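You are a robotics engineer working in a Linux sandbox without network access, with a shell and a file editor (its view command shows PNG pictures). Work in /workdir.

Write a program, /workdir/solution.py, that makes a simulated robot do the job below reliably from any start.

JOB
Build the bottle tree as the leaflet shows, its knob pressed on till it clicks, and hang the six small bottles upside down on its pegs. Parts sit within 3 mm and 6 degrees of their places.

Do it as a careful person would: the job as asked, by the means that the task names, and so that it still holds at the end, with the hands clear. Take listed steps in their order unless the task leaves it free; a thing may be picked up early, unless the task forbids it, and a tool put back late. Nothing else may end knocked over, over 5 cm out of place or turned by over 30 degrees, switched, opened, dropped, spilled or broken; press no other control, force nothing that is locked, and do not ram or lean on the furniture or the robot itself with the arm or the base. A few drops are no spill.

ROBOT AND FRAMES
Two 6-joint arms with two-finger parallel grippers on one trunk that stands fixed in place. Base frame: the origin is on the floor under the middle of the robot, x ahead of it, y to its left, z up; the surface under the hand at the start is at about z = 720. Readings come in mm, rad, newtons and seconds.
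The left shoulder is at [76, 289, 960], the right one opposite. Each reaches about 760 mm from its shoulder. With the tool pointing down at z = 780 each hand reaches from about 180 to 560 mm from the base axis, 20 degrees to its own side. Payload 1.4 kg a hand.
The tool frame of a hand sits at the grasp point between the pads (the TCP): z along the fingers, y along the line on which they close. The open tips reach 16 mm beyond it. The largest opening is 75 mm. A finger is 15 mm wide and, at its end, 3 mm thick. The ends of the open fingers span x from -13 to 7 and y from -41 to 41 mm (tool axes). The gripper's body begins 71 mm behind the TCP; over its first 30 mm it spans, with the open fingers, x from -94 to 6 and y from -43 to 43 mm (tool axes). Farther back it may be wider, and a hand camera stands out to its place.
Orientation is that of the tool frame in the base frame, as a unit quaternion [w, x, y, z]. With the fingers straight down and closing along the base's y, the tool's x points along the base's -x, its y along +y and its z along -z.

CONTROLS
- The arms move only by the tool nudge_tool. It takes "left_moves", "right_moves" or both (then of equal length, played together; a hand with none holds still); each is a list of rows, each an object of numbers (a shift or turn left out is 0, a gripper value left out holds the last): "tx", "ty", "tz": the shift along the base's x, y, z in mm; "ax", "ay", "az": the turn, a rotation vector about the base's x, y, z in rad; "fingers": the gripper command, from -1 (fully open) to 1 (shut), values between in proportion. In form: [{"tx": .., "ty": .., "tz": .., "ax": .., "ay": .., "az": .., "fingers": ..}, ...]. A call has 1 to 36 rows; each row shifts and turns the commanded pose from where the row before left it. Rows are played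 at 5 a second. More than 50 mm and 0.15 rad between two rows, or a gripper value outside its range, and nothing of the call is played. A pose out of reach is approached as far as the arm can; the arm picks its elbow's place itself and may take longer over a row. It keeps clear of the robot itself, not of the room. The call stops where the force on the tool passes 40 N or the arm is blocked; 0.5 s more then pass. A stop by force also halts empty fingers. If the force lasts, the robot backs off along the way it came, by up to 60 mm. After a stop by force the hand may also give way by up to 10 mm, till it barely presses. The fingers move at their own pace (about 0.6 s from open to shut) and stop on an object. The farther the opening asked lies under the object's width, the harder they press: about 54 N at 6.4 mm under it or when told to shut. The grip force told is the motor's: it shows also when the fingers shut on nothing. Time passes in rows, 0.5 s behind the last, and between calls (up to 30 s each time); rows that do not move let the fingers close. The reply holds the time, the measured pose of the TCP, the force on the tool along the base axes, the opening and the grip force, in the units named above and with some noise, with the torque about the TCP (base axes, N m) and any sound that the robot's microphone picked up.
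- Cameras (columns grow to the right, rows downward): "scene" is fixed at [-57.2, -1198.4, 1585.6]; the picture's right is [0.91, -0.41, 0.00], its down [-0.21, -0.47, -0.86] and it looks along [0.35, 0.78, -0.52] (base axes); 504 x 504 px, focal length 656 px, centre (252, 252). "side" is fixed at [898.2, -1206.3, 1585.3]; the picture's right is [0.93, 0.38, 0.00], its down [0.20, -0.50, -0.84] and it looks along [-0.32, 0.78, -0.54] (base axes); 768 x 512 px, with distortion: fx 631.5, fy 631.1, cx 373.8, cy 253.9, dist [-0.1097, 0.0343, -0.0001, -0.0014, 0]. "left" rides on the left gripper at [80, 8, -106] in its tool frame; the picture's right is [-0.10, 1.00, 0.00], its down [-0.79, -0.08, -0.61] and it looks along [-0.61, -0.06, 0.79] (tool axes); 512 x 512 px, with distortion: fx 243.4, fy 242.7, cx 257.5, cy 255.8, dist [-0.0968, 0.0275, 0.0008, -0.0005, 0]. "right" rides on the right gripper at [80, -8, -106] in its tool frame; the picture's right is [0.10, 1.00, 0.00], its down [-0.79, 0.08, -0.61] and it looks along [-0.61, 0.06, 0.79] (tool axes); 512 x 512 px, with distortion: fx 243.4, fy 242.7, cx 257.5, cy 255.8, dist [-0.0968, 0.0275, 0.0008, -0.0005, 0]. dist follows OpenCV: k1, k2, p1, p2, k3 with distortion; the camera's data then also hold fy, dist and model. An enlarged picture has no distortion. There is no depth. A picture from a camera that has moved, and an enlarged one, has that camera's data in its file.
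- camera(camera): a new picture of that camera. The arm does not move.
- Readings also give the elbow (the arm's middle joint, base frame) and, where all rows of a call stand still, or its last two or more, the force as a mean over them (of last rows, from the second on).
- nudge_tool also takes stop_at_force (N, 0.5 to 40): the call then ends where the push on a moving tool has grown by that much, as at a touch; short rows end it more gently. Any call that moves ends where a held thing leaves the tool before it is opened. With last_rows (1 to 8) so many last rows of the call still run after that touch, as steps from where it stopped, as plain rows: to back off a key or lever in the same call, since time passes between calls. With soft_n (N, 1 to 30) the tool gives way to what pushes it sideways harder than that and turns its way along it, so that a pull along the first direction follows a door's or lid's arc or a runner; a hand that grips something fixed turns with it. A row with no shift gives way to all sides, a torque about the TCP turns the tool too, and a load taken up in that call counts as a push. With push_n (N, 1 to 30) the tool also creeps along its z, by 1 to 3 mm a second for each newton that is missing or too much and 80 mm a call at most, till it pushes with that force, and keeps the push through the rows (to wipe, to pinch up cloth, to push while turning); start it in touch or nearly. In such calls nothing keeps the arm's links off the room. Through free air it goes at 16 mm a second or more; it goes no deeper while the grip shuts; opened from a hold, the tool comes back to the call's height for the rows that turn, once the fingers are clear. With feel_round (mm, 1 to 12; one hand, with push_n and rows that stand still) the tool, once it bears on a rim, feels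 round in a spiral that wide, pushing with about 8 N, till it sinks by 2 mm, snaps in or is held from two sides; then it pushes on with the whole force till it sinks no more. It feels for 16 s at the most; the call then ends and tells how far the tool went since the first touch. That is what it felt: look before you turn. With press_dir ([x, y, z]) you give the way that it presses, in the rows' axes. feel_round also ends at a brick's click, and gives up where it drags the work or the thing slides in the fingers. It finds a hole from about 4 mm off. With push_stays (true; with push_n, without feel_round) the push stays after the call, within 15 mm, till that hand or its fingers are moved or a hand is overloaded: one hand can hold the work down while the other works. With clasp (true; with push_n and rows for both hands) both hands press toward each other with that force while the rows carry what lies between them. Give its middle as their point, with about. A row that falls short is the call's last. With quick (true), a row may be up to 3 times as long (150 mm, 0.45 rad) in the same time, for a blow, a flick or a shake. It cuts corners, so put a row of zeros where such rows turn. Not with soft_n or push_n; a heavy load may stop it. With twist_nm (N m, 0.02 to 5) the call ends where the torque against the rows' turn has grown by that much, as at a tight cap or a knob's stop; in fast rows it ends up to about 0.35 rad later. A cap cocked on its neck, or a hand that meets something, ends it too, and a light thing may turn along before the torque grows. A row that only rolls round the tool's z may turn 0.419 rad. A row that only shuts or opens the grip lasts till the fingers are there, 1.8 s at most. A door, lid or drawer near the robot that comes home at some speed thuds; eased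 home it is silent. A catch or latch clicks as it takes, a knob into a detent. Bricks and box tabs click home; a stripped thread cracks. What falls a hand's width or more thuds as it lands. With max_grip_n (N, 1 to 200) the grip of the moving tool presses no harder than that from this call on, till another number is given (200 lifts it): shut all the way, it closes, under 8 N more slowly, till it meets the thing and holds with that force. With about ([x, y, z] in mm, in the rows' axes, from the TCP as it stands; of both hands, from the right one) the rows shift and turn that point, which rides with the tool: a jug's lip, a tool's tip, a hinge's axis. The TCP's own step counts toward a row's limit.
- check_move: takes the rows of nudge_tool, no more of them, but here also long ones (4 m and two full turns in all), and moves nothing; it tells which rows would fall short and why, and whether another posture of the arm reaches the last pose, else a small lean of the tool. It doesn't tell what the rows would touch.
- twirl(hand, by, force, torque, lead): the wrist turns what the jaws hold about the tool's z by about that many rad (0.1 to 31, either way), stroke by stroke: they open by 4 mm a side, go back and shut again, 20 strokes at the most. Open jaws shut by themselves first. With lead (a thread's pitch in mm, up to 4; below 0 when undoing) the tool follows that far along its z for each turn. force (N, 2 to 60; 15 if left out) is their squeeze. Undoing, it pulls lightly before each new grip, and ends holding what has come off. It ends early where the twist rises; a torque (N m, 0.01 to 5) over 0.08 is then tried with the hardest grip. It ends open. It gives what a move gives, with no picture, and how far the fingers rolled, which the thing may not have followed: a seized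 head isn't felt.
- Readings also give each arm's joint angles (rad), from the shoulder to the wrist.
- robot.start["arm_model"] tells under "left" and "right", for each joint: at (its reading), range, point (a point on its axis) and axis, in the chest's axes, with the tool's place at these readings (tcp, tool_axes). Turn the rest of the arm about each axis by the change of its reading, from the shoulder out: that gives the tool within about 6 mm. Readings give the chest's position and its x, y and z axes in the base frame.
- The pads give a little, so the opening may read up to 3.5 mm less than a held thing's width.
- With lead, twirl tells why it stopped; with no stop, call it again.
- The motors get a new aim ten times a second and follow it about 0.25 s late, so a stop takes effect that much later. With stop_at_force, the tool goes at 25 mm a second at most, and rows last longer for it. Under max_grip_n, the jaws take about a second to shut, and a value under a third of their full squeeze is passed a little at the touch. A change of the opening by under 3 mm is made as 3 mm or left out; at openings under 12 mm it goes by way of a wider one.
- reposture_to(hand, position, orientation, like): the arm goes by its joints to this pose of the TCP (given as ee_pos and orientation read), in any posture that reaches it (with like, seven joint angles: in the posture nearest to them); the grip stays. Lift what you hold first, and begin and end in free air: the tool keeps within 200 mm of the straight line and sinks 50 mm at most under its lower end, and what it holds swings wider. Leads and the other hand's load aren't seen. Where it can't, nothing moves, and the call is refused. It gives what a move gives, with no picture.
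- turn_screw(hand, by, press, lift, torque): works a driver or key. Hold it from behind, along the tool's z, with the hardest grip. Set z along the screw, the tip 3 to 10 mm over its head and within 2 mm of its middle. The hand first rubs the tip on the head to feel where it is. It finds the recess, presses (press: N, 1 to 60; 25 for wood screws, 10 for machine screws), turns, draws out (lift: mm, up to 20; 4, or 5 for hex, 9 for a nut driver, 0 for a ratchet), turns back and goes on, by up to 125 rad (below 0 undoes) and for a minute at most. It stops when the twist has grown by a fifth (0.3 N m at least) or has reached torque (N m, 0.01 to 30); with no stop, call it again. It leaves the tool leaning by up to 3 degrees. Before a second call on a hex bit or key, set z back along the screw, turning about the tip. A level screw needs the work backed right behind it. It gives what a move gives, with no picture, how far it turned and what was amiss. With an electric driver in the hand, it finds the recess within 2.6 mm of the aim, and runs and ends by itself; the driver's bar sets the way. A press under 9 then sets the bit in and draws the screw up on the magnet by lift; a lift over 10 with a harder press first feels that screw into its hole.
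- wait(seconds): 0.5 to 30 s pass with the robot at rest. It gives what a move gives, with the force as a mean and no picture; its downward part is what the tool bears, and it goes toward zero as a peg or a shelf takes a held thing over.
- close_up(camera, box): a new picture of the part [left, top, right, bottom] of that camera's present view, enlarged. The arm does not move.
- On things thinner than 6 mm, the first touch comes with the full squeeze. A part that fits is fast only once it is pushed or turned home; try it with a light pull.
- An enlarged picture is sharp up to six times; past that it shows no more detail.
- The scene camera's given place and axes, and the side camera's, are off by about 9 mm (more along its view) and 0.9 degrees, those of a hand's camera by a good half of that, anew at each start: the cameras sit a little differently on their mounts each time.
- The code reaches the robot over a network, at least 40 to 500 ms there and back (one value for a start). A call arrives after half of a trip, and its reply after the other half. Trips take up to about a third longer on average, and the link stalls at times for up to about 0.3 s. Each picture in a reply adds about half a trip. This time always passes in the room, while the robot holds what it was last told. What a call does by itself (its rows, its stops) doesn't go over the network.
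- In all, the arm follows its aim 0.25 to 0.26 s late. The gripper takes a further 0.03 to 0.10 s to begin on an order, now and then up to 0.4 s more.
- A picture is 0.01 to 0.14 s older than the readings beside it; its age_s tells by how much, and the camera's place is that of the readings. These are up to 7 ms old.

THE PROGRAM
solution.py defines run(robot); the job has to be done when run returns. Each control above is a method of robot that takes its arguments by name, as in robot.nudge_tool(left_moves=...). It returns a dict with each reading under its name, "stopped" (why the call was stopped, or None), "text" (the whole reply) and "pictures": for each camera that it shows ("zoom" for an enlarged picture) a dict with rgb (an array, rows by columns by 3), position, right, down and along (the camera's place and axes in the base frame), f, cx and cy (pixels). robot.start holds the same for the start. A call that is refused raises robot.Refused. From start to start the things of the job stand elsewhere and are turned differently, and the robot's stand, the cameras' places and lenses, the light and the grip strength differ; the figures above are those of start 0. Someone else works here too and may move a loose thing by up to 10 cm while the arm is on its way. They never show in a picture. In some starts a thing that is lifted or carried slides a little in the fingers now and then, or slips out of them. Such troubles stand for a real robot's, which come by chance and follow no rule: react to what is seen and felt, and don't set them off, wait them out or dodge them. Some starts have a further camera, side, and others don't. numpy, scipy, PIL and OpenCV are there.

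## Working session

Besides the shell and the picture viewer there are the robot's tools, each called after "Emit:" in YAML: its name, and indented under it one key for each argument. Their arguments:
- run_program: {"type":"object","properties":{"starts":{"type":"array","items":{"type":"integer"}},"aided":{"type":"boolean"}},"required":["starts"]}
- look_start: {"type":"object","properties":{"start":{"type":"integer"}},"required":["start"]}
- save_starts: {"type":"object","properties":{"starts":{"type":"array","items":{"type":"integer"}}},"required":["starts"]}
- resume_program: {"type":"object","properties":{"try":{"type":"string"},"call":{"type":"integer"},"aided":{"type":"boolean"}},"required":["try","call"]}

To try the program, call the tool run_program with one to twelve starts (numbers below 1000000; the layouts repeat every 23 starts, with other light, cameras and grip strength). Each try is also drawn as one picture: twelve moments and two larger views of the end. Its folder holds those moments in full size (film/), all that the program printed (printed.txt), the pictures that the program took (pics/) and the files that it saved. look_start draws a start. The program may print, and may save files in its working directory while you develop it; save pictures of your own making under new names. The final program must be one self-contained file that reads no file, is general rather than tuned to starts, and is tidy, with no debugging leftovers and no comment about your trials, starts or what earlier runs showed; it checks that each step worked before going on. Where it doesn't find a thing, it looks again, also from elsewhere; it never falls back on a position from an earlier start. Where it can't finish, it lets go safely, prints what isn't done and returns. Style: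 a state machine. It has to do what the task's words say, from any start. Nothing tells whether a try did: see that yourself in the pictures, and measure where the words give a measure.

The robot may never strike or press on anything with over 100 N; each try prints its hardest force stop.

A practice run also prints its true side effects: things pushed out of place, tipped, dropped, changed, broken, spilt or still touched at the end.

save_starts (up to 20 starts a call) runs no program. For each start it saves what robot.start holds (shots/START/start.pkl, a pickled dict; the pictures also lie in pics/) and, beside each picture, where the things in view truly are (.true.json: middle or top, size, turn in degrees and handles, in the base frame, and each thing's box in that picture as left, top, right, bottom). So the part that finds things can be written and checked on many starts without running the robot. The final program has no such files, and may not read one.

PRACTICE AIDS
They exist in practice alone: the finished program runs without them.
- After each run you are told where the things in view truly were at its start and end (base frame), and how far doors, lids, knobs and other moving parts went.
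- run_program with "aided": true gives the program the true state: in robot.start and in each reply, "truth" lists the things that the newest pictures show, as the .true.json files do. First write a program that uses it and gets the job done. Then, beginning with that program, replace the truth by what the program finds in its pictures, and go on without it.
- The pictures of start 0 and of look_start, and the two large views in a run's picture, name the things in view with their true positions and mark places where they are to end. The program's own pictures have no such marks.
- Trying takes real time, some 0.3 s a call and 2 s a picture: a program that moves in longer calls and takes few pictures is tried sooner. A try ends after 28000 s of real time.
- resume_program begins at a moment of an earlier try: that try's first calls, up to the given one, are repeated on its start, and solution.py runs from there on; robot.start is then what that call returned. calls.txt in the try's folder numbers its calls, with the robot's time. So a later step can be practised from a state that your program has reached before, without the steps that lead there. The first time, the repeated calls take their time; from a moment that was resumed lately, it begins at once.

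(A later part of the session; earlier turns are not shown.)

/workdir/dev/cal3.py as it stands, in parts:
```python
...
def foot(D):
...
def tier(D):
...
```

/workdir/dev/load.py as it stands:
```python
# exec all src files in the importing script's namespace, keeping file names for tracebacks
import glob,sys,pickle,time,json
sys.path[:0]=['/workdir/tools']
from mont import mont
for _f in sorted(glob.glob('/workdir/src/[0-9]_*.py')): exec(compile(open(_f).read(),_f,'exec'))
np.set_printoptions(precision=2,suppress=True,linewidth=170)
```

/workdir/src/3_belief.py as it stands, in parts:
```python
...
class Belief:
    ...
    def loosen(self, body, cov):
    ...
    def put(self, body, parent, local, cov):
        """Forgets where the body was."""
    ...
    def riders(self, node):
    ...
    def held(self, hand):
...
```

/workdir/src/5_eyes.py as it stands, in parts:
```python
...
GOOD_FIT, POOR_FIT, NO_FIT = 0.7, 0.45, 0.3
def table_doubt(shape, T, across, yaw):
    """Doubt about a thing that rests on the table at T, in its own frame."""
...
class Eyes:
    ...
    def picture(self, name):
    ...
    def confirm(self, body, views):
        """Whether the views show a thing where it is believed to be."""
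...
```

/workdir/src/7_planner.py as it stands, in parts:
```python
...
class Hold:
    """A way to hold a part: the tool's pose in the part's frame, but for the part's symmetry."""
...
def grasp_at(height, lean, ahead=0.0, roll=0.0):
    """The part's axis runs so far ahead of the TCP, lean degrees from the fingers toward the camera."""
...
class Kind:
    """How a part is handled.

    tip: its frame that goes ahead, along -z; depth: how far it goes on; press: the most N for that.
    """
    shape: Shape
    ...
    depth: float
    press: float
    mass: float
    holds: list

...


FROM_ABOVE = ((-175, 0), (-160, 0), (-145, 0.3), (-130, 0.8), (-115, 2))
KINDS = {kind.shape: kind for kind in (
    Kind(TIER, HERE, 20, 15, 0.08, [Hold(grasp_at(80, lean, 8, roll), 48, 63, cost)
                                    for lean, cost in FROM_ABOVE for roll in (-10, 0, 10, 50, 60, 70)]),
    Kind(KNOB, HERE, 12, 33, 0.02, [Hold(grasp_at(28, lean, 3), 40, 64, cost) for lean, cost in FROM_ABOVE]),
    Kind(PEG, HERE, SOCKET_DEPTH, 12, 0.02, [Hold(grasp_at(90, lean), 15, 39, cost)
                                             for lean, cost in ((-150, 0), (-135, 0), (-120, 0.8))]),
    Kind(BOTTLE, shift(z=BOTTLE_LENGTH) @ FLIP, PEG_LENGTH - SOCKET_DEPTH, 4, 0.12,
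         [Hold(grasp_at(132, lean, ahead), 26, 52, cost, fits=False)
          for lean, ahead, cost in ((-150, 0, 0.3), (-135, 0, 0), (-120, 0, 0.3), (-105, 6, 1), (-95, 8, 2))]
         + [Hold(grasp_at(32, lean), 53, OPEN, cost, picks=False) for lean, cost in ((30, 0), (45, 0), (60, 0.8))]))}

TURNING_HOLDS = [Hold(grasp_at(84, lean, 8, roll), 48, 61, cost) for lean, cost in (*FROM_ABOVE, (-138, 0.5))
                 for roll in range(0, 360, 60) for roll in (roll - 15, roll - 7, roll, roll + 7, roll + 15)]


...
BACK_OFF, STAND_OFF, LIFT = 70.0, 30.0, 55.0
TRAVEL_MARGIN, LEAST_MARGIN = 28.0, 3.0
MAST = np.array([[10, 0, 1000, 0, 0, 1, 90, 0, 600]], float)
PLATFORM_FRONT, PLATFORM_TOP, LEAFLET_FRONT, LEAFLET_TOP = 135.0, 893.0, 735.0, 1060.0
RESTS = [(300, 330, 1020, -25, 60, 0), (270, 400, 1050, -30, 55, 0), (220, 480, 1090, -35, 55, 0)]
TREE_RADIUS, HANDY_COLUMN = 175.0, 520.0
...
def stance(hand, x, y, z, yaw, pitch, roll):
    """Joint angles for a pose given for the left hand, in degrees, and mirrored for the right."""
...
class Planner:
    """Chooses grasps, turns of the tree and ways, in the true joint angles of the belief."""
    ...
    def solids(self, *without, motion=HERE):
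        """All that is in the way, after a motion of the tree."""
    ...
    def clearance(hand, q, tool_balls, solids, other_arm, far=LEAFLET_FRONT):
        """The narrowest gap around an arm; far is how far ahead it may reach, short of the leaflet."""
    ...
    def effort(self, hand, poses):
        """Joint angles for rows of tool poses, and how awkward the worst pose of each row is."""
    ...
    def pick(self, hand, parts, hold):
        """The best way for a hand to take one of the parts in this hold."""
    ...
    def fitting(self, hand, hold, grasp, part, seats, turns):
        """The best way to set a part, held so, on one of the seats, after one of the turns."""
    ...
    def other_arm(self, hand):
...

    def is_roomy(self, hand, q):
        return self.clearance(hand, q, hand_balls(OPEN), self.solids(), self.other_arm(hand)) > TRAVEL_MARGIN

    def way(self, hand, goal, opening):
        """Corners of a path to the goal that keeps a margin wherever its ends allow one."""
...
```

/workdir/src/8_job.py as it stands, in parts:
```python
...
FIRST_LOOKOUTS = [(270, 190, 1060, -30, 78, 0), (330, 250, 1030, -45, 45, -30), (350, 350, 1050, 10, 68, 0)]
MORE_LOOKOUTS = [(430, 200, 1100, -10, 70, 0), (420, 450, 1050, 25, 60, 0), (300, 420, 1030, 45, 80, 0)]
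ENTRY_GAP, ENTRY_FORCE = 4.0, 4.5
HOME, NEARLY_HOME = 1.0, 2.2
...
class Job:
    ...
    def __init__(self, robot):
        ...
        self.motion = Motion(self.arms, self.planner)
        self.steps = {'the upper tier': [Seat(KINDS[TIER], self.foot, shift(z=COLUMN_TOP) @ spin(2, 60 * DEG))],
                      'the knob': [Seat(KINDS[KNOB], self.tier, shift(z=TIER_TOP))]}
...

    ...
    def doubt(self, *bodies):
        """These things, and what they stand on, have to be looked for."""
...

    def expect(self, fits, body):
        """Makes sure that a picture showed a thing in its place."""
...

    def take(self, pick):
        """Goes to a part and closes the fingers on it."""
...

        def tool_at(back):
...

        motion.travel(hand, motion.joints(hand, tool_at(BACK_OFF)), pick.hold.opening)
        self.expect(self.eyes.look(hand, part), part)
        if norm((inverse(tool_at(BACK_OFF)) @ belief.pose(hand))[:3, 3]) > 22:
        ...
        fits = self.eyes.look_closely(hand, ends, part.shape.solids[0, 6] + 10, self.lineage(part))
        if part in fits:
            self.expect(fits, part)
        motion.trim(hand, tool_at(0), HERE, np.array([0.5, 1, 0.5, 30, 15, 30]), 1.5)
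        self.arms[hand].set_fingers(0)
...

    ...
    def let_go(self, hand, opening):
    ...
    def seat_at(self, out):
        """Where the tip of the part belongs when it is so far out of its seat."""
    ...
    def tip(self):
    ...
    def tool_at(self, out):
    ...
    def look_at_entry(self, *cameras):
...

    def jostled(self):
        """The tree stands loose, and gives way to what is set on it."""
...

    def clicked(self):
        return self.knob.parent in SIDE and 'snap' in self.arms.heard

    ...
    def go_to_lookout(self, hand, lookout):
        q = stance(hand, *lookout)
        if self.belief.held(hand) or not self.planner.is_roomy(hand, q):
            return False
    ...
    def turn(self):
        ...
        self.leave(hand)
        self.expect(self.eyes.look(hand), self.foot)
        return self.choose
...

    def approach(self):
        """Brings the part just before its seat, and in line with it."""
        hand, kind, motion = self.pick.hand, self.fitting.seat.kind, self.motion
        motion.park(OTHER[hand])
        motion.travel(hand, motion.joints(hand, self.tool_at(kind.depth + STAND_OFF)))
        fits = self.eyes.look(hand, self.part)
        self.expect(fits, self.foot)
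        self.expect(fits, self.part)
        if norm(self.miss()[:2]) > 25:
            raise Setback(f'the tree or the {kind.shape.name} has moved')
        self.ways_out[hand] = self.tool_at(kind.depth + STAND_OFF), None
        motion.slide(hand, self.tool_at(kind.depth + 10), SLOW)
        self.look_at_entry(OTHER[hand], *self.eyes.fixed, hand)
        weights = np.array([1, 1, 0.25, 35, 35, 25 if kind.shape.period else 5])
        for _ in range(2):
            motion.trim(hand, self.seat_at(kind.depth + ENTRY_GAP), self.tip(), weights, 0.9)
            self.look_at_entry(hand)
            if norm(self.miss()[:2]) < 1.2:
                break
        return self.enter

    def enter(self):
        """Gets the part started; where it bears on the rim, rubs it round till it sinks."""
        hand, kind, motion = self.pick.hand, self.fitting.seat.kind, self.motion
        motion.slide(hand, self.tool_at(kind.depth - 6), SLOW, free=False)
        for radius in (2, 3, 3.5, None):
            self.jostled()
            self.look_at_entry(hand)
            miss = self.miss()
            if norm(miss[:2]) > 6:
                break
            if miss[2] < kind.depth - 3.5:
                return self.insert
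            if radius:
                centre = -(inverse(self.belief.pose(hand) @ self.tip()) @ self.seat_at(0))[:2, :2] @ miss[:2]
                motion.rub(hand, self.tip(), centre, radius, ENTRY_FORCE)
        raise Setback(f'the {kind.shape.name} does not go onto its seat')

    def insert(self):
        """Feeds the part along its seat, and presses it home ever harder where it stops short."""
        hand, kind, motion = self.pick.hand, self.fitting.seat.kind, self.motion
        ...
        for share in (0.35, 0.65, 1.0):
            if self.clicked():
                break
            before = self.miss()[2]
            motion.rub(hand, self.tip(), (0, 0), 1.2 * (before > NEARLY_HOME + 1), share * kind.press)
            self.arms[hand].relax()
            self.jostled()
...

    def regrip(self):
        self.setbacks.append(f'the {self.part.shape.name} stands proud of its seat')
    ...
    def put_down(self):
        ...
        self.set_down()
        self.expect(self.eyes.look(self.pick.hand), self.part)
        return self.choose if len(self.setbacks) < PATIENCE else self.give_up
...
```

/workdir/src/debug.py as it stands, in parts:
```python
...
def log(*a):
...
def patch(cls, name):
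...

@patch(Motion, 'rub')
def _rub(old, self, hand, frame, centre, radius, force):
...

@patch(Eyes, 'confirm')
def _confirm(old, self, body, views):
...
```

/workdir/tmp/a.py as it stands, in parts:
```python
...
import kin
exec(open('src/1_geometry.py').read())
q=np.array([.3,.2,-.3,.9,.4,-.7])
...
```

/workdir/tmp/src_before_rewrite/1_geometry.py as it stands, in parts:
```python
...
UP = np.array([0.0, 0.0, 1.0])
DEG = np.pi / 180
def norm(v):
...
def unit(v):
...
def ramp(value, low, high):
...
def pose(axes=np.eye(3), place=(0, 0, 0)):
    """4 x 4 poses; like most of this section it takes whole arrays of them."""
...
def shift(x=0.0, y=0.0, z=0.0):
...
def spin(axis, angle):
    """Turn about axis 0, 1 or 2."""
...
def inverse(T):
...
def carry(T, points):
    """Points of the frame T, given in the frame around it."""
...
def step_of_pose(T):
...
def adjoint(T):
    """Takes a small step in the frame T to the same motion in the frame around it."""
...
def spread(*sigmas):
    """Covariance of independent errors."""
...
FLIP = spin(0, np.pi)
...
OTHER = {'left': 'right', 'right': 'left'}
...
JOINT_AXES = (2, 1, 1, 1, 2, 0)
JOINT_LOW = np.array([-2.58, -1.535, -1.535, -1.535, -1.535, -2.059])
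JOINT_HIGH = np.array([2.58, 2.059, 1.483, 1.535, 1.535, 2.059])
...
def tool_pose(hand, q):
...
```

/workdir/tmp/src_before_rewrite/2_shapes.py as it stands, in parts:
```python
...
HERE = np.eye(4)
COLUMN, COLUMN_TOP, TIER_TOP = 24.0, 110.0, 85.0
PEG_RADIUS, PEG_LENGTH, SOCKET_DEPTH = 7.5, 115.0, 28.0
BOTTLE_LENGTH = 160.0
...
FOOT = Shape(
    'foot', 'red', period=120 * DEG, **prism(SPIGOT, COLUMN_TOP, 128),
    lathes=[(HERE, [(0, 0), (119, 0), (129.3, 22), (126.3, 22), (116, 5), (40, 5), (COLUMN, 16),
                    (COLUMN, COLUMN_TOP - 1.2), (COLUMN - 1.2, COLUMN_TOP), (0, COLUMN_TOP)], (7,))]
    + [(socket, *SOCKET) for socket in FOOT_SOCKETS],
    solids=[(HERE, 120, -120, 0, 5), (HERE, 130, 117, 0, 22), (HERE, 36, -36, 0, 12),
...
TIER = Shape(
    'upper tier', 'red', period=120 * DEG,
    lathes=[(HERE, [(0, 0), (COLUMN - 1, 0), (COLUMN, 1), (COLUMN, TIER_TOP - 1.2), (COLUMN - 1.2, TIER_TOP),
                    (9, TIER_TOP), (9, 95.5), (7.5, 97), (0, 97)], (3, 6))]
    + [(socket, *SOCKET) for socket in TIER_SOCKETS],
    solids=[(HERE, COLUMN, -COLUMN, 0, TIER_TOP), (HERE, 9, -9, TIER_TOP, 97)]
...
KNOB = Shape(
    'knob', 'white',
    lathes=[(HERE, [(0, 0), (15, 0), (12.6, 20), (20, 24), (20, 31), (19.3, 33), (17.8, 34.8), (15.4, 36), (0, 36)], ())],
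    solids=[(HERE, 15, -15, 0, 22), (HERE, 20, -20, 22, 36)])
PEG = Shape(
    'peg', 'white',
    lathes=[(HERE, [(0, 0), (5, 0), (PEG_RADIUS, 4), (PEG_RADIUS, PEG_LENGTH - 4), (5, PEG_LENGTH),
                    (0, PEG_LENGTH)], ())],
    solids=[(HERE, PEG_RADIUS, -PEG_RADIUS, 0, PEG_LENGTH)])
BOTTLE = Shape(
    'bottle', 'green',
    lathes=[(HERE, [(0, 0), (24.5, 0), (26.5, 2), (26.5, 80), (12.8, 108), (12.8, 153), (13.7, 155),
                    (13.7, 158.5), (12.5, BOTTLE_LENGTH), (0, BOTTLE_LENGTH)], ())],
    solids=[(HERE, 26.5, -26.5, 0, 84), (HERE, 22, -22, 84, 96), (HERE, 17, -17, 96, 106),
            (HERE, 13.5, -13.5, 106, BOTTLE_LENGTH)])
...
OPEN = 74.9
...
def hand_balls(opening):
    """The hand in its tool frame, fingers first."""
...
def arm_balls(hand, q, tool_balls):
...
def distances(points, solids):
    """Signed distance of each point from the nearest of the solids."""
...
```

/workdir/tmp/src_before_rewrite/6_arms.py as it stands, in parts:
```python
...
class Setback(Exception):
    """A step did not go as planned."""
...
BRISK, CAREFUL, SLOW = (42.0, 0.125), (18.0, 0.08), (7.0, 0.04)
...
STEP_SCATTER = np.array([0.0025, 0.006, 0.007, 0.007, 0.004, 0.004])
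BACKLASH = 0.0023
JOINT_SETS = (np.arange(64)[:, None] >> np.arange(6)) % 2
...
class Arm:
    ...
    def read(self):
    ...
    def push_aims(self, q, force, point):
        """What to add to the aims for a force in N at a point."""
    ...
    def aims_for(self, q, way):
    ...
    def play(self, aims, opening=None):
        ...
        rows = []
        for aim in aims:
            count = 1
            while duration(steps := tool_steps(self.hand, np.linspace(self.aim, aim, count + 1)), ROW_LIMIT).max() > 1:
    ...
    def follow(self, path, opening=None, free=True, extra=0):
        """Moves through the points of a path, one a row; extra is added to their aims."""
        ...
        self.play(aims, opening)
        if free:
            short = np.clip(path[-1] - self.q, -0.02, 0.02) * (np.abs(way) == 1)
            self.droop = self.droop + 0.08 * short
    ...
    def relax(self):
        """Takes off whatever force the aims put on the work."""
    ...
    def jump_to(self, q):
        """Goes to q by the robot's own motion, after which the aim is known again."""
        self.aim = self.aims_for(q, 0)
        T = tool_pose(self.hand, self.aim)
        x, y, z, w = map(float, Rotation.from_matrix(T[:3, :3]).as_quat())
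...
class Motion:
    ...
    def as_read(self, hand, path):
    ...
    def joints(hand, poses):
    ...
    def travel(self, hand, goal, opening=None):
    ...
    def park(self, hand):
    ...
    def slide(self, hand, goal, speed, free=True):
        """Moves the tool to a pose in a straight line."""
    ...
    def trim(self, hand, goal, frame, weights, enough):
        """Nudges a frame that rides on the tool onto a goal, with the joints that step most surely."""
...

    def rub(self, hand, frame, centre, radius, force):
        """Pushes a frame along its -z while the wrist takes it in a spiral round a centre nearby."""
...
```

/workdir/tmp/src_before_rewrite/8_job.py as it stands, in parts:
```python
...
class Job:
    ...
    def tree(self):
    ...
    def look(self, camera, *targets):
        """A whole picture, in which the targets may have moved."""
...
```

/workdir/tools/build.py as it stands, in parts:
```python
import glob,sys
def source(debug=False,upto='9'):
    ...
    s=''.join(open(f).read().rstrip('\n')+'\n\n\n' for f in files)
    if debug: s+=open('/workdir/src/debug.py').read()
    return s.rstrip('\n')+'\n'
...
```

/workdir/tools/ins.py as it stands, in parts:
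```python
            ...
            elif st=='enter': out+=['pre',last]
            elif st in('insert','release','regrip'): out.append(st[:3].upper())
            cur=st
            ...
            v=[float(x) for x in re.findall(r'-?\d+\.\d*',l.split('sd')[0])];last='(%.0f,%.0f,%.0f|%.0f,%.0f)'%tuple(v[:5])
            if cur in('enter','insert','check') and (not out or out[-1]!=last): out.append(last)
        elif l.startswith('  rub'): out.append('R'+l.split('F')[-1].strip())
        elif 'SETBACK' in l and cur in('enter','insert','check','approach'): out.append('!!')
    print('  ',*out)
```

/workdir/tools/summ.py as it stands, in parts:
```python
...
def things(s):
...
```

```bash
cd /workdir; python - <<'E'
import re
def sub(f,a,b,n=1):
    s=open(f).read(); assert s.count(a)>=1,(f,a); open(f,'w').write(s.replace(a,b) if n==0 else s.replace(a,b,n))
def between(f,a,b,new):
    s=open(f).read(); i=s.index(a); j=s.index(b,i) if b else len(s); open(f,'w').write(s[:i]+new+s[j:])
A='src/6_arms.py';P='src/7_planner.py';J='src/8_job.py'
sub('src/1_geometry.py',"JOINT_LOW = np.array([-2.58, -1.535, -1.535,","JOINT_LOW = np.array([-2.58, -1.535, -1.2,")
sub(A,"        for aim in aims:\n","        for aim in np.clip(aims, JOINT_LOW, JOINT_HIGH):\n")
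sub(A,"""        if free:
            short =""","""        if free and np.abs(path[-1] - self.q).max() > ASTRAY:
            self.aim_known = False
            raise Setback(f'the {self.hand} arm did not get where it was sent')
        if free:
            short =""")
sub(A,"BACKLASH = 0.0023","BACKLASH, ASTRAY = 0.0023, 0.075")
sub(A,"        self.aim = self.aims_for(q, 0)\n","        self.aim = np.clip(self.aims_for(q, 0), JOINT_LOW, JOINT_HIGH)\n")
between(A,"    def rub(",None,'''    def press(self, hand, poses, frame, force):
        """Takes the tool through poses, one a row, while a frame on it bears on the work with a force."""
        arm = self.arms[hand]
        path = self.as_read(hand, self.joints(hand, poses))
        shares = ramp(np.arange(1, len(path) + 1), 0, 2 + norm(force) / 6)
        arm.follow(path, free=False, extra=[arm.push_aims(q, share * force, (tool_pose(hand, q) @ frame)[:3, 3])
                                            for q, share in zip(path, shares)])
        arm.relax()
''')
sub(P,'''    tip: its frame that goes ahead, along -z; depth: how far it goes on; press: the most N for that.
''','''    tip: its frame that goes ahead, along -z; depth: how far it goes on; forces: the N that are
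    tried for that in turn, and twist: how far it may be turned to and fro meanwhile.
    play: how far off it may sit across and along its seat, and by what tilt and turn.
''')
sub(P,"    press: float\n","    forces: tuple\n    twist: float\n    play: tuple\n")
between(P,"KINDS = {","TURNING_HOLDS",'''KINDS = {kind.shape: kind for kind in (
    Kind(TIER, HERE, 20, (5, 10, 17, 28), 1.5 * DEG, (0.25, 2, 0.006, 0.025), 0.08,
         [Hold(grasp_at(80, lean, 8, roll), 48, 63, cost)
          for lean, cost in FROM_ABOVE for roll in (-10, 0, 10, 50, 60, 70)]),
    Kind(KNOB, HERE, 12, (12, 22, 33), 0, (0.15, 1, 0.004, 0.001), 0.02,
         [Hold(grasp_at(28, lean, 3), 40, 64, cost) for lean, cost in FROM_ABOVE]),
    Kind(PEG, HERE, SOCKET_DEPTH, (5, 8, 11, 14, 18, 23, 28), 14 * DEG, (0.15, 6, 0.008, 0.001), 0.02,
         [Hold(grasp_at(90, lean), 15, 39, cost) for lean, cost in ((-150, 0), (-135, 0), (-120, 0.8))]),
    Kind(BOTTLE, shift(z=BOTTLE_LENGTH) @ FLIP, PEG_LENGTH - SOCKET_DEPTH, (3, 5), 5 * DEG, (1.5, 4, 0.06, 0.001), 0.12,
         [Hold(grasp_at(132, lean, ahead), 26, 52, cost, fits=False)
          for lean, ahead, cost in ((-150, 0, 0.3), (-135, 0, 0), (-120, 0, 0.3), (-105, 6, 1), (-95, 8, 2))]
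         + [Hold(grasp_at(32, lean), 53, OPEN, cost, picks=False) for lean, cost in ((30, 0), (45, 0), (60, 0.8))]))}

''')
between(P,"    def is_roomy(","    def way(",'''    def allows(self, hand, poses, opening, margin):
        """Which of the tool poses a hand can take as things stand."""
        q, costs = self.effort(hand, poses[..., None, :, :])
        gaps = self.clearance(hand, q[..., 0, :], hand_balls(opening), self.solids(self.belief.held(hand)), self.other_arm(hand))
        return np.isfinite(costs) & (gaps > margin)

''')
sub(J,"not self.planner.is_roomy(hand, q)","not self.planner.allows(hand, tool_pose(hand, q), OPEN, TRAVEL_MARGIN)")
sub(J,"(430, 200, 1100, -10, 70, 0)","(430, 200, 1090, -10, 58, 0)")
sub(J,"ENTRY_GAP, ENTRY_FORCE = 4.0, 4.5","ENTRY_GAP, ENTRY_DEPTH = 5.5, 6.5")
sub(J,"shift(z=COLUMN_TOP) @ spin(2, 60 * DEG)","shift(z=COLUMN_TOP - 0.5) @ spin(2, 60 * DEG)")
between(J,"    def expect(","    def take(",'''    def expect(self, hand, *bodies):
        """Makes sure that things are in their places: by a hand's camera, or else by all of them."""
        fits, views = self.eyes.look(hand, *bodies), []
        for body in bodies:
            if body not in fits or fits[body].quality < GOOD_FIT:
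                views = views or [self.eyes.picture(camera) for camera in self.eyes.cameras]
                if not self.eyes.confirm(body, views):
                    self.doubt(body)
                    raise Setback(f'the {body.shape.name} is not where it was')

''')
sub(J,"self.expect(self.eyes.look(hand, part), part)","self.expect(hand, part)")
sub(J,"""        if part in fits:
            self.expect(fits, part)
""","""        if part in fits and fits[part].quality < POOR_FIT:
            self.expect(hand, part)
""")
sub(J,"self.expect(self.eyes.look(hand), self.foot)","self.expect(hand, self.foot)")
sub(J,"self.expect(self.eyes.look(self.pick.hand), self.part)","self.expect(self.pick.hand, self.part)")
between(J,"    def jostled(","    def clicked(",'''    def jostled(self, by=0.0):
        """The tree stands loose and its tier has play, so both give way to what is set on them."""
        self.belief.loosen(self.foot, table_doubt(FOOT, self.foot.local, 1.2 + 0.7 * by, 0.015 + by / 200))
        if self.tier.parent is self.foot:
            self.belief.loosen(self.tier, spread(0.05, 0.05, 0.05, 0.003, 0.003, 0.012))

    def watch(self):
        """The miss after the part has touched the tree."""
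        self.jostled(norm(self.miss()[:2]))
        self.look_at_entry(self.pick.hand)
        return self.miss()

    def has_started(self):
        """Whether the part in the hand is so far on its seat that pulling it back could take the tree along."""
        return (self.fitting and self.part.parent == self.fitting.hand and norm(self.miss()[:2]) < 5
                and -5 < self.miss()[2] < self.fitting.seat.kind.depth - ENTRY_DEPTH)

''')
between(J,"    def approach(","    def regrip(",'''    def approach(self):
        """Brings the part before its seat, and looks at the two from all sides."""
        hand, kind, motion = self.pick.hand, self.fitting.seat.kind, self.motion
        motion.park(OTHER[hand])
        motion.travel(hand, motion.joints(hand, self.tool_at(kind.depth + STAND_OFF)))
        self.expect(hand, self.fitting.seat.owner, self.part)
        if norm(self.miss()[:2]) > 25:
            raise Setback(f'the tree or the {kind.shape.name} has moved')
        self.ways_out[hand] = self.tool_at(kind.depth + STAND_OFF), None
        motion.slide(hand, self.tool_at(kind.depth + 12), SLOW)
        self.look_at_entry(OTHER[hand], *self.eyes.fixed, hand)
        return self.enter

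    def enter(self):
        """Aims the part and pecks at the seat till it finds its way in."""
        hand, kind, motion = self.pick.hand, self.fitting.seat.kind, self.motion
        weights = np.array([1, 1, 0.3, 35, 35, 25 if kind.shape.period else 5])
        for _ in range(4):
            for _ in range(2):
                motion.trim(hand, self.seat_at(kind.depth + ENTRY_GAP), self.tip(), weights, 0.9)
                self.look_at_entry(hand)
                if norm(self.miss()[:2]) < 1.2:
                    break
            motion.slide(hand, self.tool_at(kind.depth - ENTRY_DEPTH), SLOW, free=False)
            miss = self.watch()
            if miss[2] < kind.depth - 2.5 and norm(miss[:2]) < 4:
                return self.feed
            motion.slide(hand, self.tool_at(kind.depth + 12), SLOW, free=False)
            self.watch()
        raise Setback(f'the {kind.shape.name} does not go onto its seat')

    def feed(self):
        """Moves the part along its seat in growing strides, for as long as it goes freely."""
        self.arms.heard = ''
        goal, stride = self.fitting.seat.kind.depth - ENTRY_DEPTH, 5
        while goal > 0 and (miss := self.miss())[2] < goal + 1.8 and norm(miss[:2]) < 4:
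            goal = max(miss[2] - stride, -1)
            self.motion.slide(self.pick.hand, self.tool_at(goal), SLOW if stride < 20 else CAREFUL, free=False)
            stride = min(2 * stride, 30)
        return self.press

    def press(self):
        """Presses the part home, harder each time that it does not give.

        Twisting eases a tight fit, and a force steeper than the seat keeps the tree from sliding.
        """
        hand, kind = self.pick.hand, self.fitting.seat.kind
        forces, out, gain = list(kind.forces), self.miss()[2], 0.0
        while forces:
            rows = np.arange(1, 21 if out > NEARLY_HOME and kind.twist else 11)
            twists = spin(2, kind.twist * (out > HOME) * np.sin(rows * np.pi / 5))
            tips = self.seat_at((out - rows / len(rows) * np.clip(gain, 1, 5)).clip(-1))
            roomy = self.planner.allows(hand, tips @ twists @ inverse(self.tip()), self.pick.hold.width, LEAST_MARGIN)
            twists[~roomy] = HERE
            self.motion.press(hand, tips @ twists @ inverse(self.tip()), self.tip(),
                              -forces[0] * unit(tips[0, :3, 2] + 0.7 * UP))
            if self.clicked():
                return self.release
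            miss = self.watch()
            out, gain = miss[2], out - miss[2]
            if norm(miss[:2]) > 5:
                break
            if self.part is not self.knob and out < (HOME if gain > 0.5 else NEARLY_HOME):
                return self.release
            if gain < 3:
                del forces[0]
        if self.part is not self.knob and self.has_started():
            return self.release
        raise Setback(f'the {kind.shape.name} does not go home')

    def release(self):
        seat, part = self.fitting.seat, self.part
        across, along, tilt, turn = seat.kind.play
        local = self.fitting.frame @ shift(z=max(self.miss()[2], 0)) @ inverse(seat.kind.tip)
        self.pick.grasp = inverse(part.local)
        to_part = adjoint(seat.kind.tip)
        self.belief.put(part, seat.owner, local, to_part @ spread(across, across, along, tilt, tilt, turn) @ to_part.T)
        self.jostled()
        seat.part = part
        self.let_go(self.pick.hand, self.pick.hold.opening)
        return self.check

    def check(self):
        """Sees that the part sits home by itself."""
        hand, part = self.pick.hand, self.part
        self.expect(hand, part)
        ends = carry(self.belief.pose(part), [(0, 0, 0), 2 * part.shape.middle * UP])
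        for camera in (OTHER[hand], hand):
            self.eyes.look_closely(camera, ends, 35, self.belief.riders(self.foot))
        if self.miss()[2] > NEARLY_HOME and part is not self.knob:
            return self.regrip
        self.setbacks, self.turns = [], 0
        return self.choose

''')
sub(J,"""STAND_OFF), None
        return self.insert""","""STAND_OFF), None
        return self.press""")
sub(J,"""        if self.clicked():
            return self.release
        for hand in list""","""        if self.clicked():
            return self.release
        if self.has_started():
            return self.press
        for hand in list""")
D='src/debug.py'
between(D,"@patch(Motion, 'rub')","@patch(Eyes, 'confirm')",'''@patch(Motion, 'press')
def _press(old, self, hand, poses, frame, force):
    log(f'  press F{norm(force):.1f} rows {len(poses)} twist {np.ptp(step_of_pose(inverse(poses[-1] @ frame) @ poses @ frame)[:, 5]) / DEG:.0f}')
    return old(self, hand, poses, frame, force)


''')
sub('tools/ins.py',"""elif l.startswith('  rub'): out.append('R'+l.split('F')[-1].strip())""","""elif l.startswith('  press'): out.append('P'+l.split()[1][1:-2]+'/'+l.split()[-1])""")
sub('tools/ins.py',"st in('insert','release','regrip')","st in('feed','release','regrip')")
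sub('tools/ins.py',"('enter','insert','check')","('enter','feed','press','check')")
sub('tools/ins.py',"('enter','insert','check','approach')","('enter','feed','press','check','approach')")
E
cat > exp/r.py <<'E'
RESUME = ('013_start6', 191)
_load = load_job
def load_job(path, robot):
    job = _load(path, robot)
    job.belief.loosen(job.tier, spread(0.25, 0.25, 1, 0.006, 0.006, 0.025))
    return job
E
cd dev; python - <<'E'
from load import *
for l in FIRST_LOOKOUTS+MORE_LOOKOUTS+RESTS: print(l,np.round(stance('left',*l),2))
E
cd ..; python tools/build.py debug exp/r.py
```

```text
(270, 190, 1060, -30, 78, 0) [-0.48 -0.11  0.02  1.45 -0.01  0.04]
(330, 250, 1030, -45, 45, -30) [ 0.13 -0.33  0.46  0.9  -0.6   0.22]
(350, 350, 1050, 10, 68, 0) [ 0.17 -0.07  0.05  1.21  0.   -0.  ]
(430, 200, 1090, -10, 58, 0) [-0.28  0.15 -0.31  1.17  0.05 -0.09]
(420, 450, 1050, 25, 60, 0) [ 0.39  0.16 -0.16  1.05  0.02 -0.04]
(300, 420, 1030, 45, 80, 0) [ 0.48  0.01  0.03  1.37  0.05 -0.3 ]
(300, 330, 1020, -25, 60, 0) [ 0.24 -0.36  0.42  1.09 -0.32  0.61]
(270, 400, 1050, -30, 55, 0) [ 0.69 -0.29  0.25  1.37 -0.57  1.14]
(220, 480, 1090, -35, 55, 0) [ 1.09 -0.01 -0.16  1.83 -0.6   1.73]
2422 lines
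```

```bash
cd /workdir/dev; export OMP_NUM_THREADS=1 OPENBLAS_NUM_THREADS=1; python - <<'E'
from load import *
import pickle,json
feet=[]
sys.path.insert(0,'/workdir/tools')
from summ import things
for s in range(23):
    t=things(s); f=[x for x in (t if isinstance(t,list) else t.values()) if 'foot' in x['name']][0]; feet.append(f['centre'][:2])
feet=np.array(feet);print(feet.astype(int).tolist())
for l in RESTS[:2]+[(230,500,1060,-10,45,0),(220,520,1080,0,45,0),(240,560,1060,0,45,0),(200,540,1080,10,50,0),(250,520,1070,-15,40,20)]:
    q=stance('left',*l);b=arm_balls('left',q,hand_balls(OPEN))
    g=[min((distances(b[:,:3],np.array([[x,s*y,880,0,0,1,TREE_RADIUS,0,160]]))-b[:,3]).min() for s in (1,-1)) for x,y in feet]
    print(l,np.round(q,2),'gap',np.sort(np.round(g))[:6],'own',Planner.clearance('left',q,hand_balls(OPEN),MAST,b+999).round())
E
```

```text
[[429, -71], [547, -56], [586, -46], [486, -38], [453, -14], [427, 4], [501, 58], [470, -71], [537, -128], [398, 158], [447, -109], [598, -88], [500, -49], [485, -162], [413, 3], [519, 8], [477, -14], [388, -39], [564, -50], [461, -38], [539, -102], [523, -14], [468, 64]]
(300, 330, 1020, -25, 60, 0) [ 0.24 -0.36  0.42  1.09 -0.32  0.61] gap [-12.  48.  55.  71.  81.  89.] own 113.0
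(270, 400, 1050, -30, 55, 0) [ 0.69 -0.29  0.25  1.37 -0.57  1.14] gap [ 67. 122. 135. 157. 167. 176.] own 119.0
(230, 500, 1060, -10, 45, 0) [ 1.19 -0.18  0.18  1.38 -0.77  1.29] gap [159. 210. 212. 223. 225. 251.] own 126.0
(220, 520, 1080, 0, 45, 0) [ 1.25 -0.19  0.11  1.35 -0.74  1.13] gap [159. 209. 222. 225. 232. 251.] own 124.0
(240, 560, 1060, 0, 45, 0) [ 1.23 -0.05  0.07  1.22 -0.73  1.1 ] gap [161. 216. 225. 229. 238. 257.] own 124.0
(200, 540, 1080, 10, 50, 0) [ 1.28 -0.18  0.07  1.31 -0.61  0.99] gap [159. 210. 223. 225. 238. 251.] own 121.0
(250, 520, 1070, -15, 40, 20) [ 1.2  -0.1   0.1   1.44 -0.87  1.76] gap [160. 213. 224. 224. 227. 255.] own 127.0
```

```bash
cd /workdir; sed -i 's/(220, 480, 1090, -35, 55, 0)\]/(240, 540, 1060, -5, 45, 0)]/' src/7_planner.py; python tools/build.py debug exp/r.py
```

```text
2422 lines
```

Emit:
resume_program:
  try: "013_start6"
  call: 191
  aided: true

```text
start 6: the program ran to its end; ended at 1062 s after 467 calls; force stops 0; side effects: none; picture: runs/017_start6/film.png
truly, at the start (base frame, mm): bottle tree foot middle [501.0, 58.0, 785.0], turned 87.0 degrees; upper tier middle [581.0, 341.0, 768.0], turned -8.0 degrees; draining peg middle [399.0, 347.0, 785.0], turned -71.0 degrees; small sauce bottle middle [497.0, -144.0, 800.0], turned -127.0 degrees; draining peg middle [447.0, 363.0, 785.0], turned -71.0 degrees; small sauce bottle middle [510.0, -298.0, 800.0], turned -24.0 degrees; draining peg middle [415.0, 300.0, 785.0], turned -71.0 degrees; small sauce bottle middle [691.0, -73.0, 800.0], turned 151.0 degrees; draining peg middle [463.0, 316.0, 785.0], turned -71.0 degrees; small sauce bottle middle [522.0, -405.0, 800.0], turned 79.0 degrees; draining peg middle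 [431.0, 252.0, 785.0], turned -71.0 degrees; small sauce bottle middle [420.0, -413.0, 800.0], turned -111.0 degrees; draining peg middle [479.0, 268.0, 785.0], turned -71.0 degrees; small sauce bottle middle [684.0, -288.0, 800.0], turned 50.0 degrees; top knob middle [494.0, 512.0, 738.0], turned -105.0 degrees; peg holder middle [439.0, 308.0, 740.0], turned -71.0 degrees
truly, at the end (base frame, mm): bottle tree foot middle [499.0, 52.0, 785.0], turned -146.0 degrees; upper tier middle [344.0, -263.0, 748.0], turned 113.0 degrees; draining peg middle [356.0, -344.0, 733.0], turned 2.0 degrees; small sauce bottle middle [497.0, -144.0, 800.0], turned -127.0 degrees; draining peg middle [331.0, -286.0, 827.0], turned -127.0 degrees; small sauce bottle middle [510.0, -298.0, 800.0], turned -24.0 degrees; draining peg middle [462.0, 108.0, 817.0], turned -20.0 degrees; small sauce bottle middle [691.0, -73.0, 800.0], turned 151.0 degrees; draining peg middle [278.0, -259.0, 728.0], turned -83.0 degrees; small sauce bottle middle [522.0, -405.0, 800.0], turned 79.0 degrees; draining peg middle [469.0, -8.0, 817.0], turned 64.0 degrees; small sauce bottle middle [420.0, -413.0, 800.0], turned -111.0 degrees; draining peg middle [566.0, 56.0, 817.0], turned -33.0 degrees; small sauce bottle middle [684.0, -288.0, 800.0], turned 50.0 degrees; top knob middle [312.0, -305.0, 766.0], turned -51.0 degrees; peg holder middle [452.0, 312.0, 740.0], turned -84.0 degrees
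Not done: the upper tier, the upper pegs, the lower bottles, the upper bottles; the upper tier is not to be seen.
calls 658 t 1062 cpu 322 {'survey': 12, 'turn': 1, 'fetch': 9, 'enter': 3, 'regrip': 1, 'put_down': 1, 'check': 3} ['the peg is not where it was', 'the peg is not where it was', 'the peg is not where it was', 'the peg is not where it was', 'the fingers missed the peg', 'the peg is not where it was', 'the peg is not where it was', 'the peg does not go home']
```

```bash
cd /workdir; cat runs/017_start6/printed.txt | cut -c1-600; python tools/ins.py 017_start6 | cut -c1-420; grep -e '^==' -e SETBACK runs/017_start6/log.txt | sed 's/^== //; s/ t[0-9]* cpu[0-9]*//' | tr '\n' ';' | cut -c1-5000
```

```text
Not done: the upper tier, the upper pegs, the lower bottles, the upper bottles; the upper tier is not to be seen.
calls 658 t 1062 cpu 322 {'survey': 12, 'turn': 1, 'fetch': 9, 'enter': 3, 'regrip': 1, 'put_down': 1, 'check': 3} ['the peg is not where it was', 'the peg is not where it was', 'the peg is not where it was', 'the peg is not where it was', 'the fingers missed the peg', 'the peg is not where it was', 'the peg is not where it was', 'the peg does not go home']
017_start6
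   @191 l peg2 pre (3,-4,60|-0,-1) (1,0,33|0,-0) (-0,-1,24|-0,-0) (-1,-0,24|-0,0) FEE P5/27 (-0,-1,21|-0,-0) (1,-0,21|-0,-0) P8/27 (0,-2,14|-0,-0) (1,-0,15|-1,-0) P8/27 (2,-2,7|-0,-0) (1,-1,7|-0,-0) P8/27 (-0,-0,-0|-0,0) (1,-0,0|-0,-0) REL (-0,0,0|0,0)
   @328 l peg5 pre (-2,0,52|1,-0) (1,-0,34|-1,-0) (-0,-1,24|0,-0) (-0,-0,23|-1,-1) FEE P5/27 (-1,-0,18|1,-0) (-0,1,16|1,-0) P5/27 (-1,-0,8|0,-0) (0,0,8|0,-0) P5/27 (1,0,1|0,-1) (0,1,0|1,-1) REL (-0,-1,0|1,-0)
   @414 l peg4 pre (1,2,57|0,-0) (1,1,32|1,1) (0,-1,33|0,2) (3,0,23|0,-1) (3,1,23|0,-1) FEE (1,-0,20|-0,-0) P5/27 (2,-2,16|-0,-0) (2,-0,17|-0,-1) P5/27 (2,1,11|-0,0) (2,0,12|-0,-0) P5/27 (3,-1,6|-0,-0) (2,0,7|-0,-0) P5/27 (3,-0,2|0,0) (2,0,2|0,-0) P5/27 (3,1,-1|0,-0) (3,0,-1|0,-0) REL (0,-0,3|1,1) REG (0,-1,3|0,1) P5/27 (2,-1,-1|-0,0) (6,1,1|0,-1) !!
   @461 l peg4 !!
choose @191 ;approach @191 left peg2;enter @198 ;feed @204 ;press @204 ;release @216 ;check @219 ;choose @222 ;fetch @223 left peg4;  !! SETBACK the peg is not where it was;recover @229 ;choose @229 ;survey @230 ;choose @240 ;fetch @241 left peg4;  !! SETBACK the peg is not where it was;recover @248 ;choose @248 ;survey @249 ;choose @259 ;fetch @260 left peg4;  !! SETBACK the peg is not where it was;recover @267 ;choose @267 ;survey @268 ;choose @272 ;fetch @273 left peg4;  !! SETBACK the peg is not where it was;recover @279 ;choose @279 ;survey @280 ;choose @284 ;fetch @285 left peg4;  !! SETBACK the fingers missed the peg;recover @305 ;choose @308 ;survey @309 ;choose @319 ;fetch @320 left peg5;choose @328 ;approach @328 left peg5;enter @335 ;feed @340 ;press @340 ;release @349 ;check @352 ;choose @355 ;turn @356 ;choose @369 ;fetch @370 left peg4;  !! SETBACK the peg is not where it was;recover @376 ;choose @376 ;survey @377 ;choose @387 ;fetch @388 left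 peg4;  !! SETBACK the peg is not where it was;recover @395 ;choose @395 ;survey @396 ;choose @406 ;fetch @407 left peg4;choose @414 ;approach @414 left peg4;enter @421 ;feed @430 ;press @431 ;release @446 ;check @449 ;regrip @452 ;press @457 ;  !! SETBACK the peg does not go home;recover @460 ;choose @461 ;approach @461 left peg4;  !! SETBACK the upper tier is not where it was;recover @467 ;choose @467 ;survey @467 ;choose @493 ;put_down @493 ;  !! SETBACK the peg is not where it was;recover @505 ;choose @505 ;survey @506 ;choose @542 ;survey @543 ;choose @579 ;  !! SETBACK the upper tier is not to be seen;recover @580 ;choose @580 ;survey @581 ;choose @617 ;  !! SETBACK the upper tier is not to be seen;recover @618 ;choose @618 ;survey @619 ;choose @655 ;  !! SETBACK the upper tier is not to be seen;give_up @656 ;
```

```bash
cd /workdir; sed -n '/== check @219/,/== recover @248/p' runs/017_start6/log.txt | cut -c1-230; sed -n '/== fetch @285/,/== choose @308/p' runs/017_start6/log.txt | cut -c1-200
```

```text
== check @219 t315 cpu4 
  #220 look left f243 foot0:q0.88e(4,-0,0) hold0:q0.99 tier0:q0.91 bott1:q0.98 bott2:q0.99 knob0:q0.91 peg1:q0.80 peg2:q0.97 peg3:q0.94
  #221 look right f1331 tier0:q0.85 knob0:q0.18 peg1:q1.00 peg2:q0.91
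  #222 look left f566 foot0:q0.89e(4,-0,0) tier0:q0.91 knob0:q0.90 peg2:q0.96 peg3:q0.73
  miss [-0.1  0.   0.2  0.4  0.4 -0. ] sd [0.1 0.1 0.3]
== choose @222 t315 cpu5 
  #223 look scene f458 foot0:q0.94e(4,-0,0) hold0:q0.95 tier0:q0.84 bott0:q0.97 bott1:q1.00 bott2:q0.87 bott3:q0.86 bott4:q0.98 bott5:q0.94 knob0:q0.91 peg3:q1.00 peg4:q1.00s8 peg5:q0.99
== fetch @223 t315 cpu5 left peg4
  #224 t320 nudge l11 p[399.8 347.5 863.7] F[ 0.3 -1.2  3. ] w38.9 g0.1
  #225 look left f243 foot0:q0.90e(4,-0,-0) hold0:q0.99s8 peg3:q0.66 peg5:q0.86
  confirm peg4 False
  !! SETBACK the peg is not where it was
== recover @229 t320 cpu6 
== choose @229 t320 cpu6 
  #230 look scene f458 foot0:q0.97e(4,-0,-0) hold0:q0.94 tier0:q0.78 bott0:q0.98 bott1:q1.00 bott2:q0.89 bott3:q0.88 bott4:q0.99 bott5:q0.94 knob0:q0.91 peg1:q0.95 peg2:q0.99 peg3:q0.98 peg4:q0.97
== survey @230 t320 cpu6 
  confirm hold0 True
  confirm peg4 False
  find peg4 False [449.8 363.5 727.9] yaw 109 up 1.00
  #235 t328 nudge l11 p[ 431.5  197.9 1090.7] F[-5.3  2.6 -5.8] w38.9 g0.0
  #236 t330 nudge r8 p[ 430.2 -197.2 1075.8] F[-6.4 -2.8 -5.8] w75.1 g0.1
  confirm peg4 True
== choose @240 t330 cpu8 
  #241 look scene f458 foot0:q0.98e(4,-0,-0) hold0:q0.94 bott0:q0.92 bott4:q1.00 bott5:q0.94 peg1:q0.96 peg3:q1.00 peg4:q1.00 peg5:q0.99
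== fetch @241 t330 cpu9 left peg4
  #242 t335 nudge r8 p[ 295.6 -327.5 1013.6] F[ 3.7 -0.1  4.1] w75.1 g0.1
  #243 t338 nudge l11 p[398.9 349.5 865.2] F[ 5.9 -0.9 -0.7] w38.9 g0.2
  #244 look left f243 foot0:q0.88e(4,-0,-0) hold0:q0.99s9 peg3:q0.66 peg5:q0.81
  confirm peg4 False
  !! SETBACK the peg is not where it was
== recover @248 t338 cpu9 
== fetch @285 t364 cpu17 left peg4
  #286 t370 nudge l4 p[401.2 350.5 856.3] F[-5.6  0.2 -0.1] w38.9 g0.1
  #287 look left f243 foot0:q0.88e(4,0,-0) hold0:q0.97 peg3:q0.80 peg5:q0.90
  confirm peg4 True
  #292 t375 nudge l8 p[452.6 382.8 816.2] F[-6.9 -1.2  6.2] w38.9 g0.0
  #294 look left f243 hold0:q0.94s13d18 peg4:q0.24 peg5:q0.75s33d26
  confirm peg4 True
  #299 t378 nudge l2 p[452.2 383.3 815.8] F[-4.1 -0.4  6.4] w38.9 g0.3
  #300 t379 nudge l2 p[452.  383.8 815.7] F[-5.7 -0.8  7. ] w38.9 g0.0
  #301 t381 nudge l2 p[451.9 384.3 815.7] F[-5.5 -0.9  6.4] w38.9 g0.0
  #302 t382 nudge l2 p[451.9 383.9 815.6] F[-5.4 -1.5  7.5] w38.9 g0.4
  #303 t383 nudge l2 p[451.6 384.3 815.3] F[-5.8 -1.   8.4] w38.9 g0.0
  #304 t384 nudge l2 p[451.5 384.2 814.9] F[-4.6 -0.8  7.6] w38.9 g0.2
  trim [-9.1 -3.9 -2.2  1.2 -1.2  0.1] -> [-7.9 -0.8 -1.6  0.2 -1.1  0.1]
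  #305 t385 nudge l1 p[453.  384.5 813.6] F[-2.5 -0.9  5.6] w0.0 g43.9
  !! SETBACK the fingers missed the peg
== recover @305 t385 cpu19 
  #306 t386 nudge l2 p[454.1 384.2 814.7] F[-0.9  0.   0.8] w0.0 g44.2
  #307 t388 nudge l1 p[454.  385.  814.9] F[-1.5  0.3  0.3] w38.9 g0.0
  #308 t390 nudge l7 p[395.5 370.5 856.9] F[ 4.7  1.4 -1.3] w38.9 g0.1
== choose @308 t390 cpu19 
```

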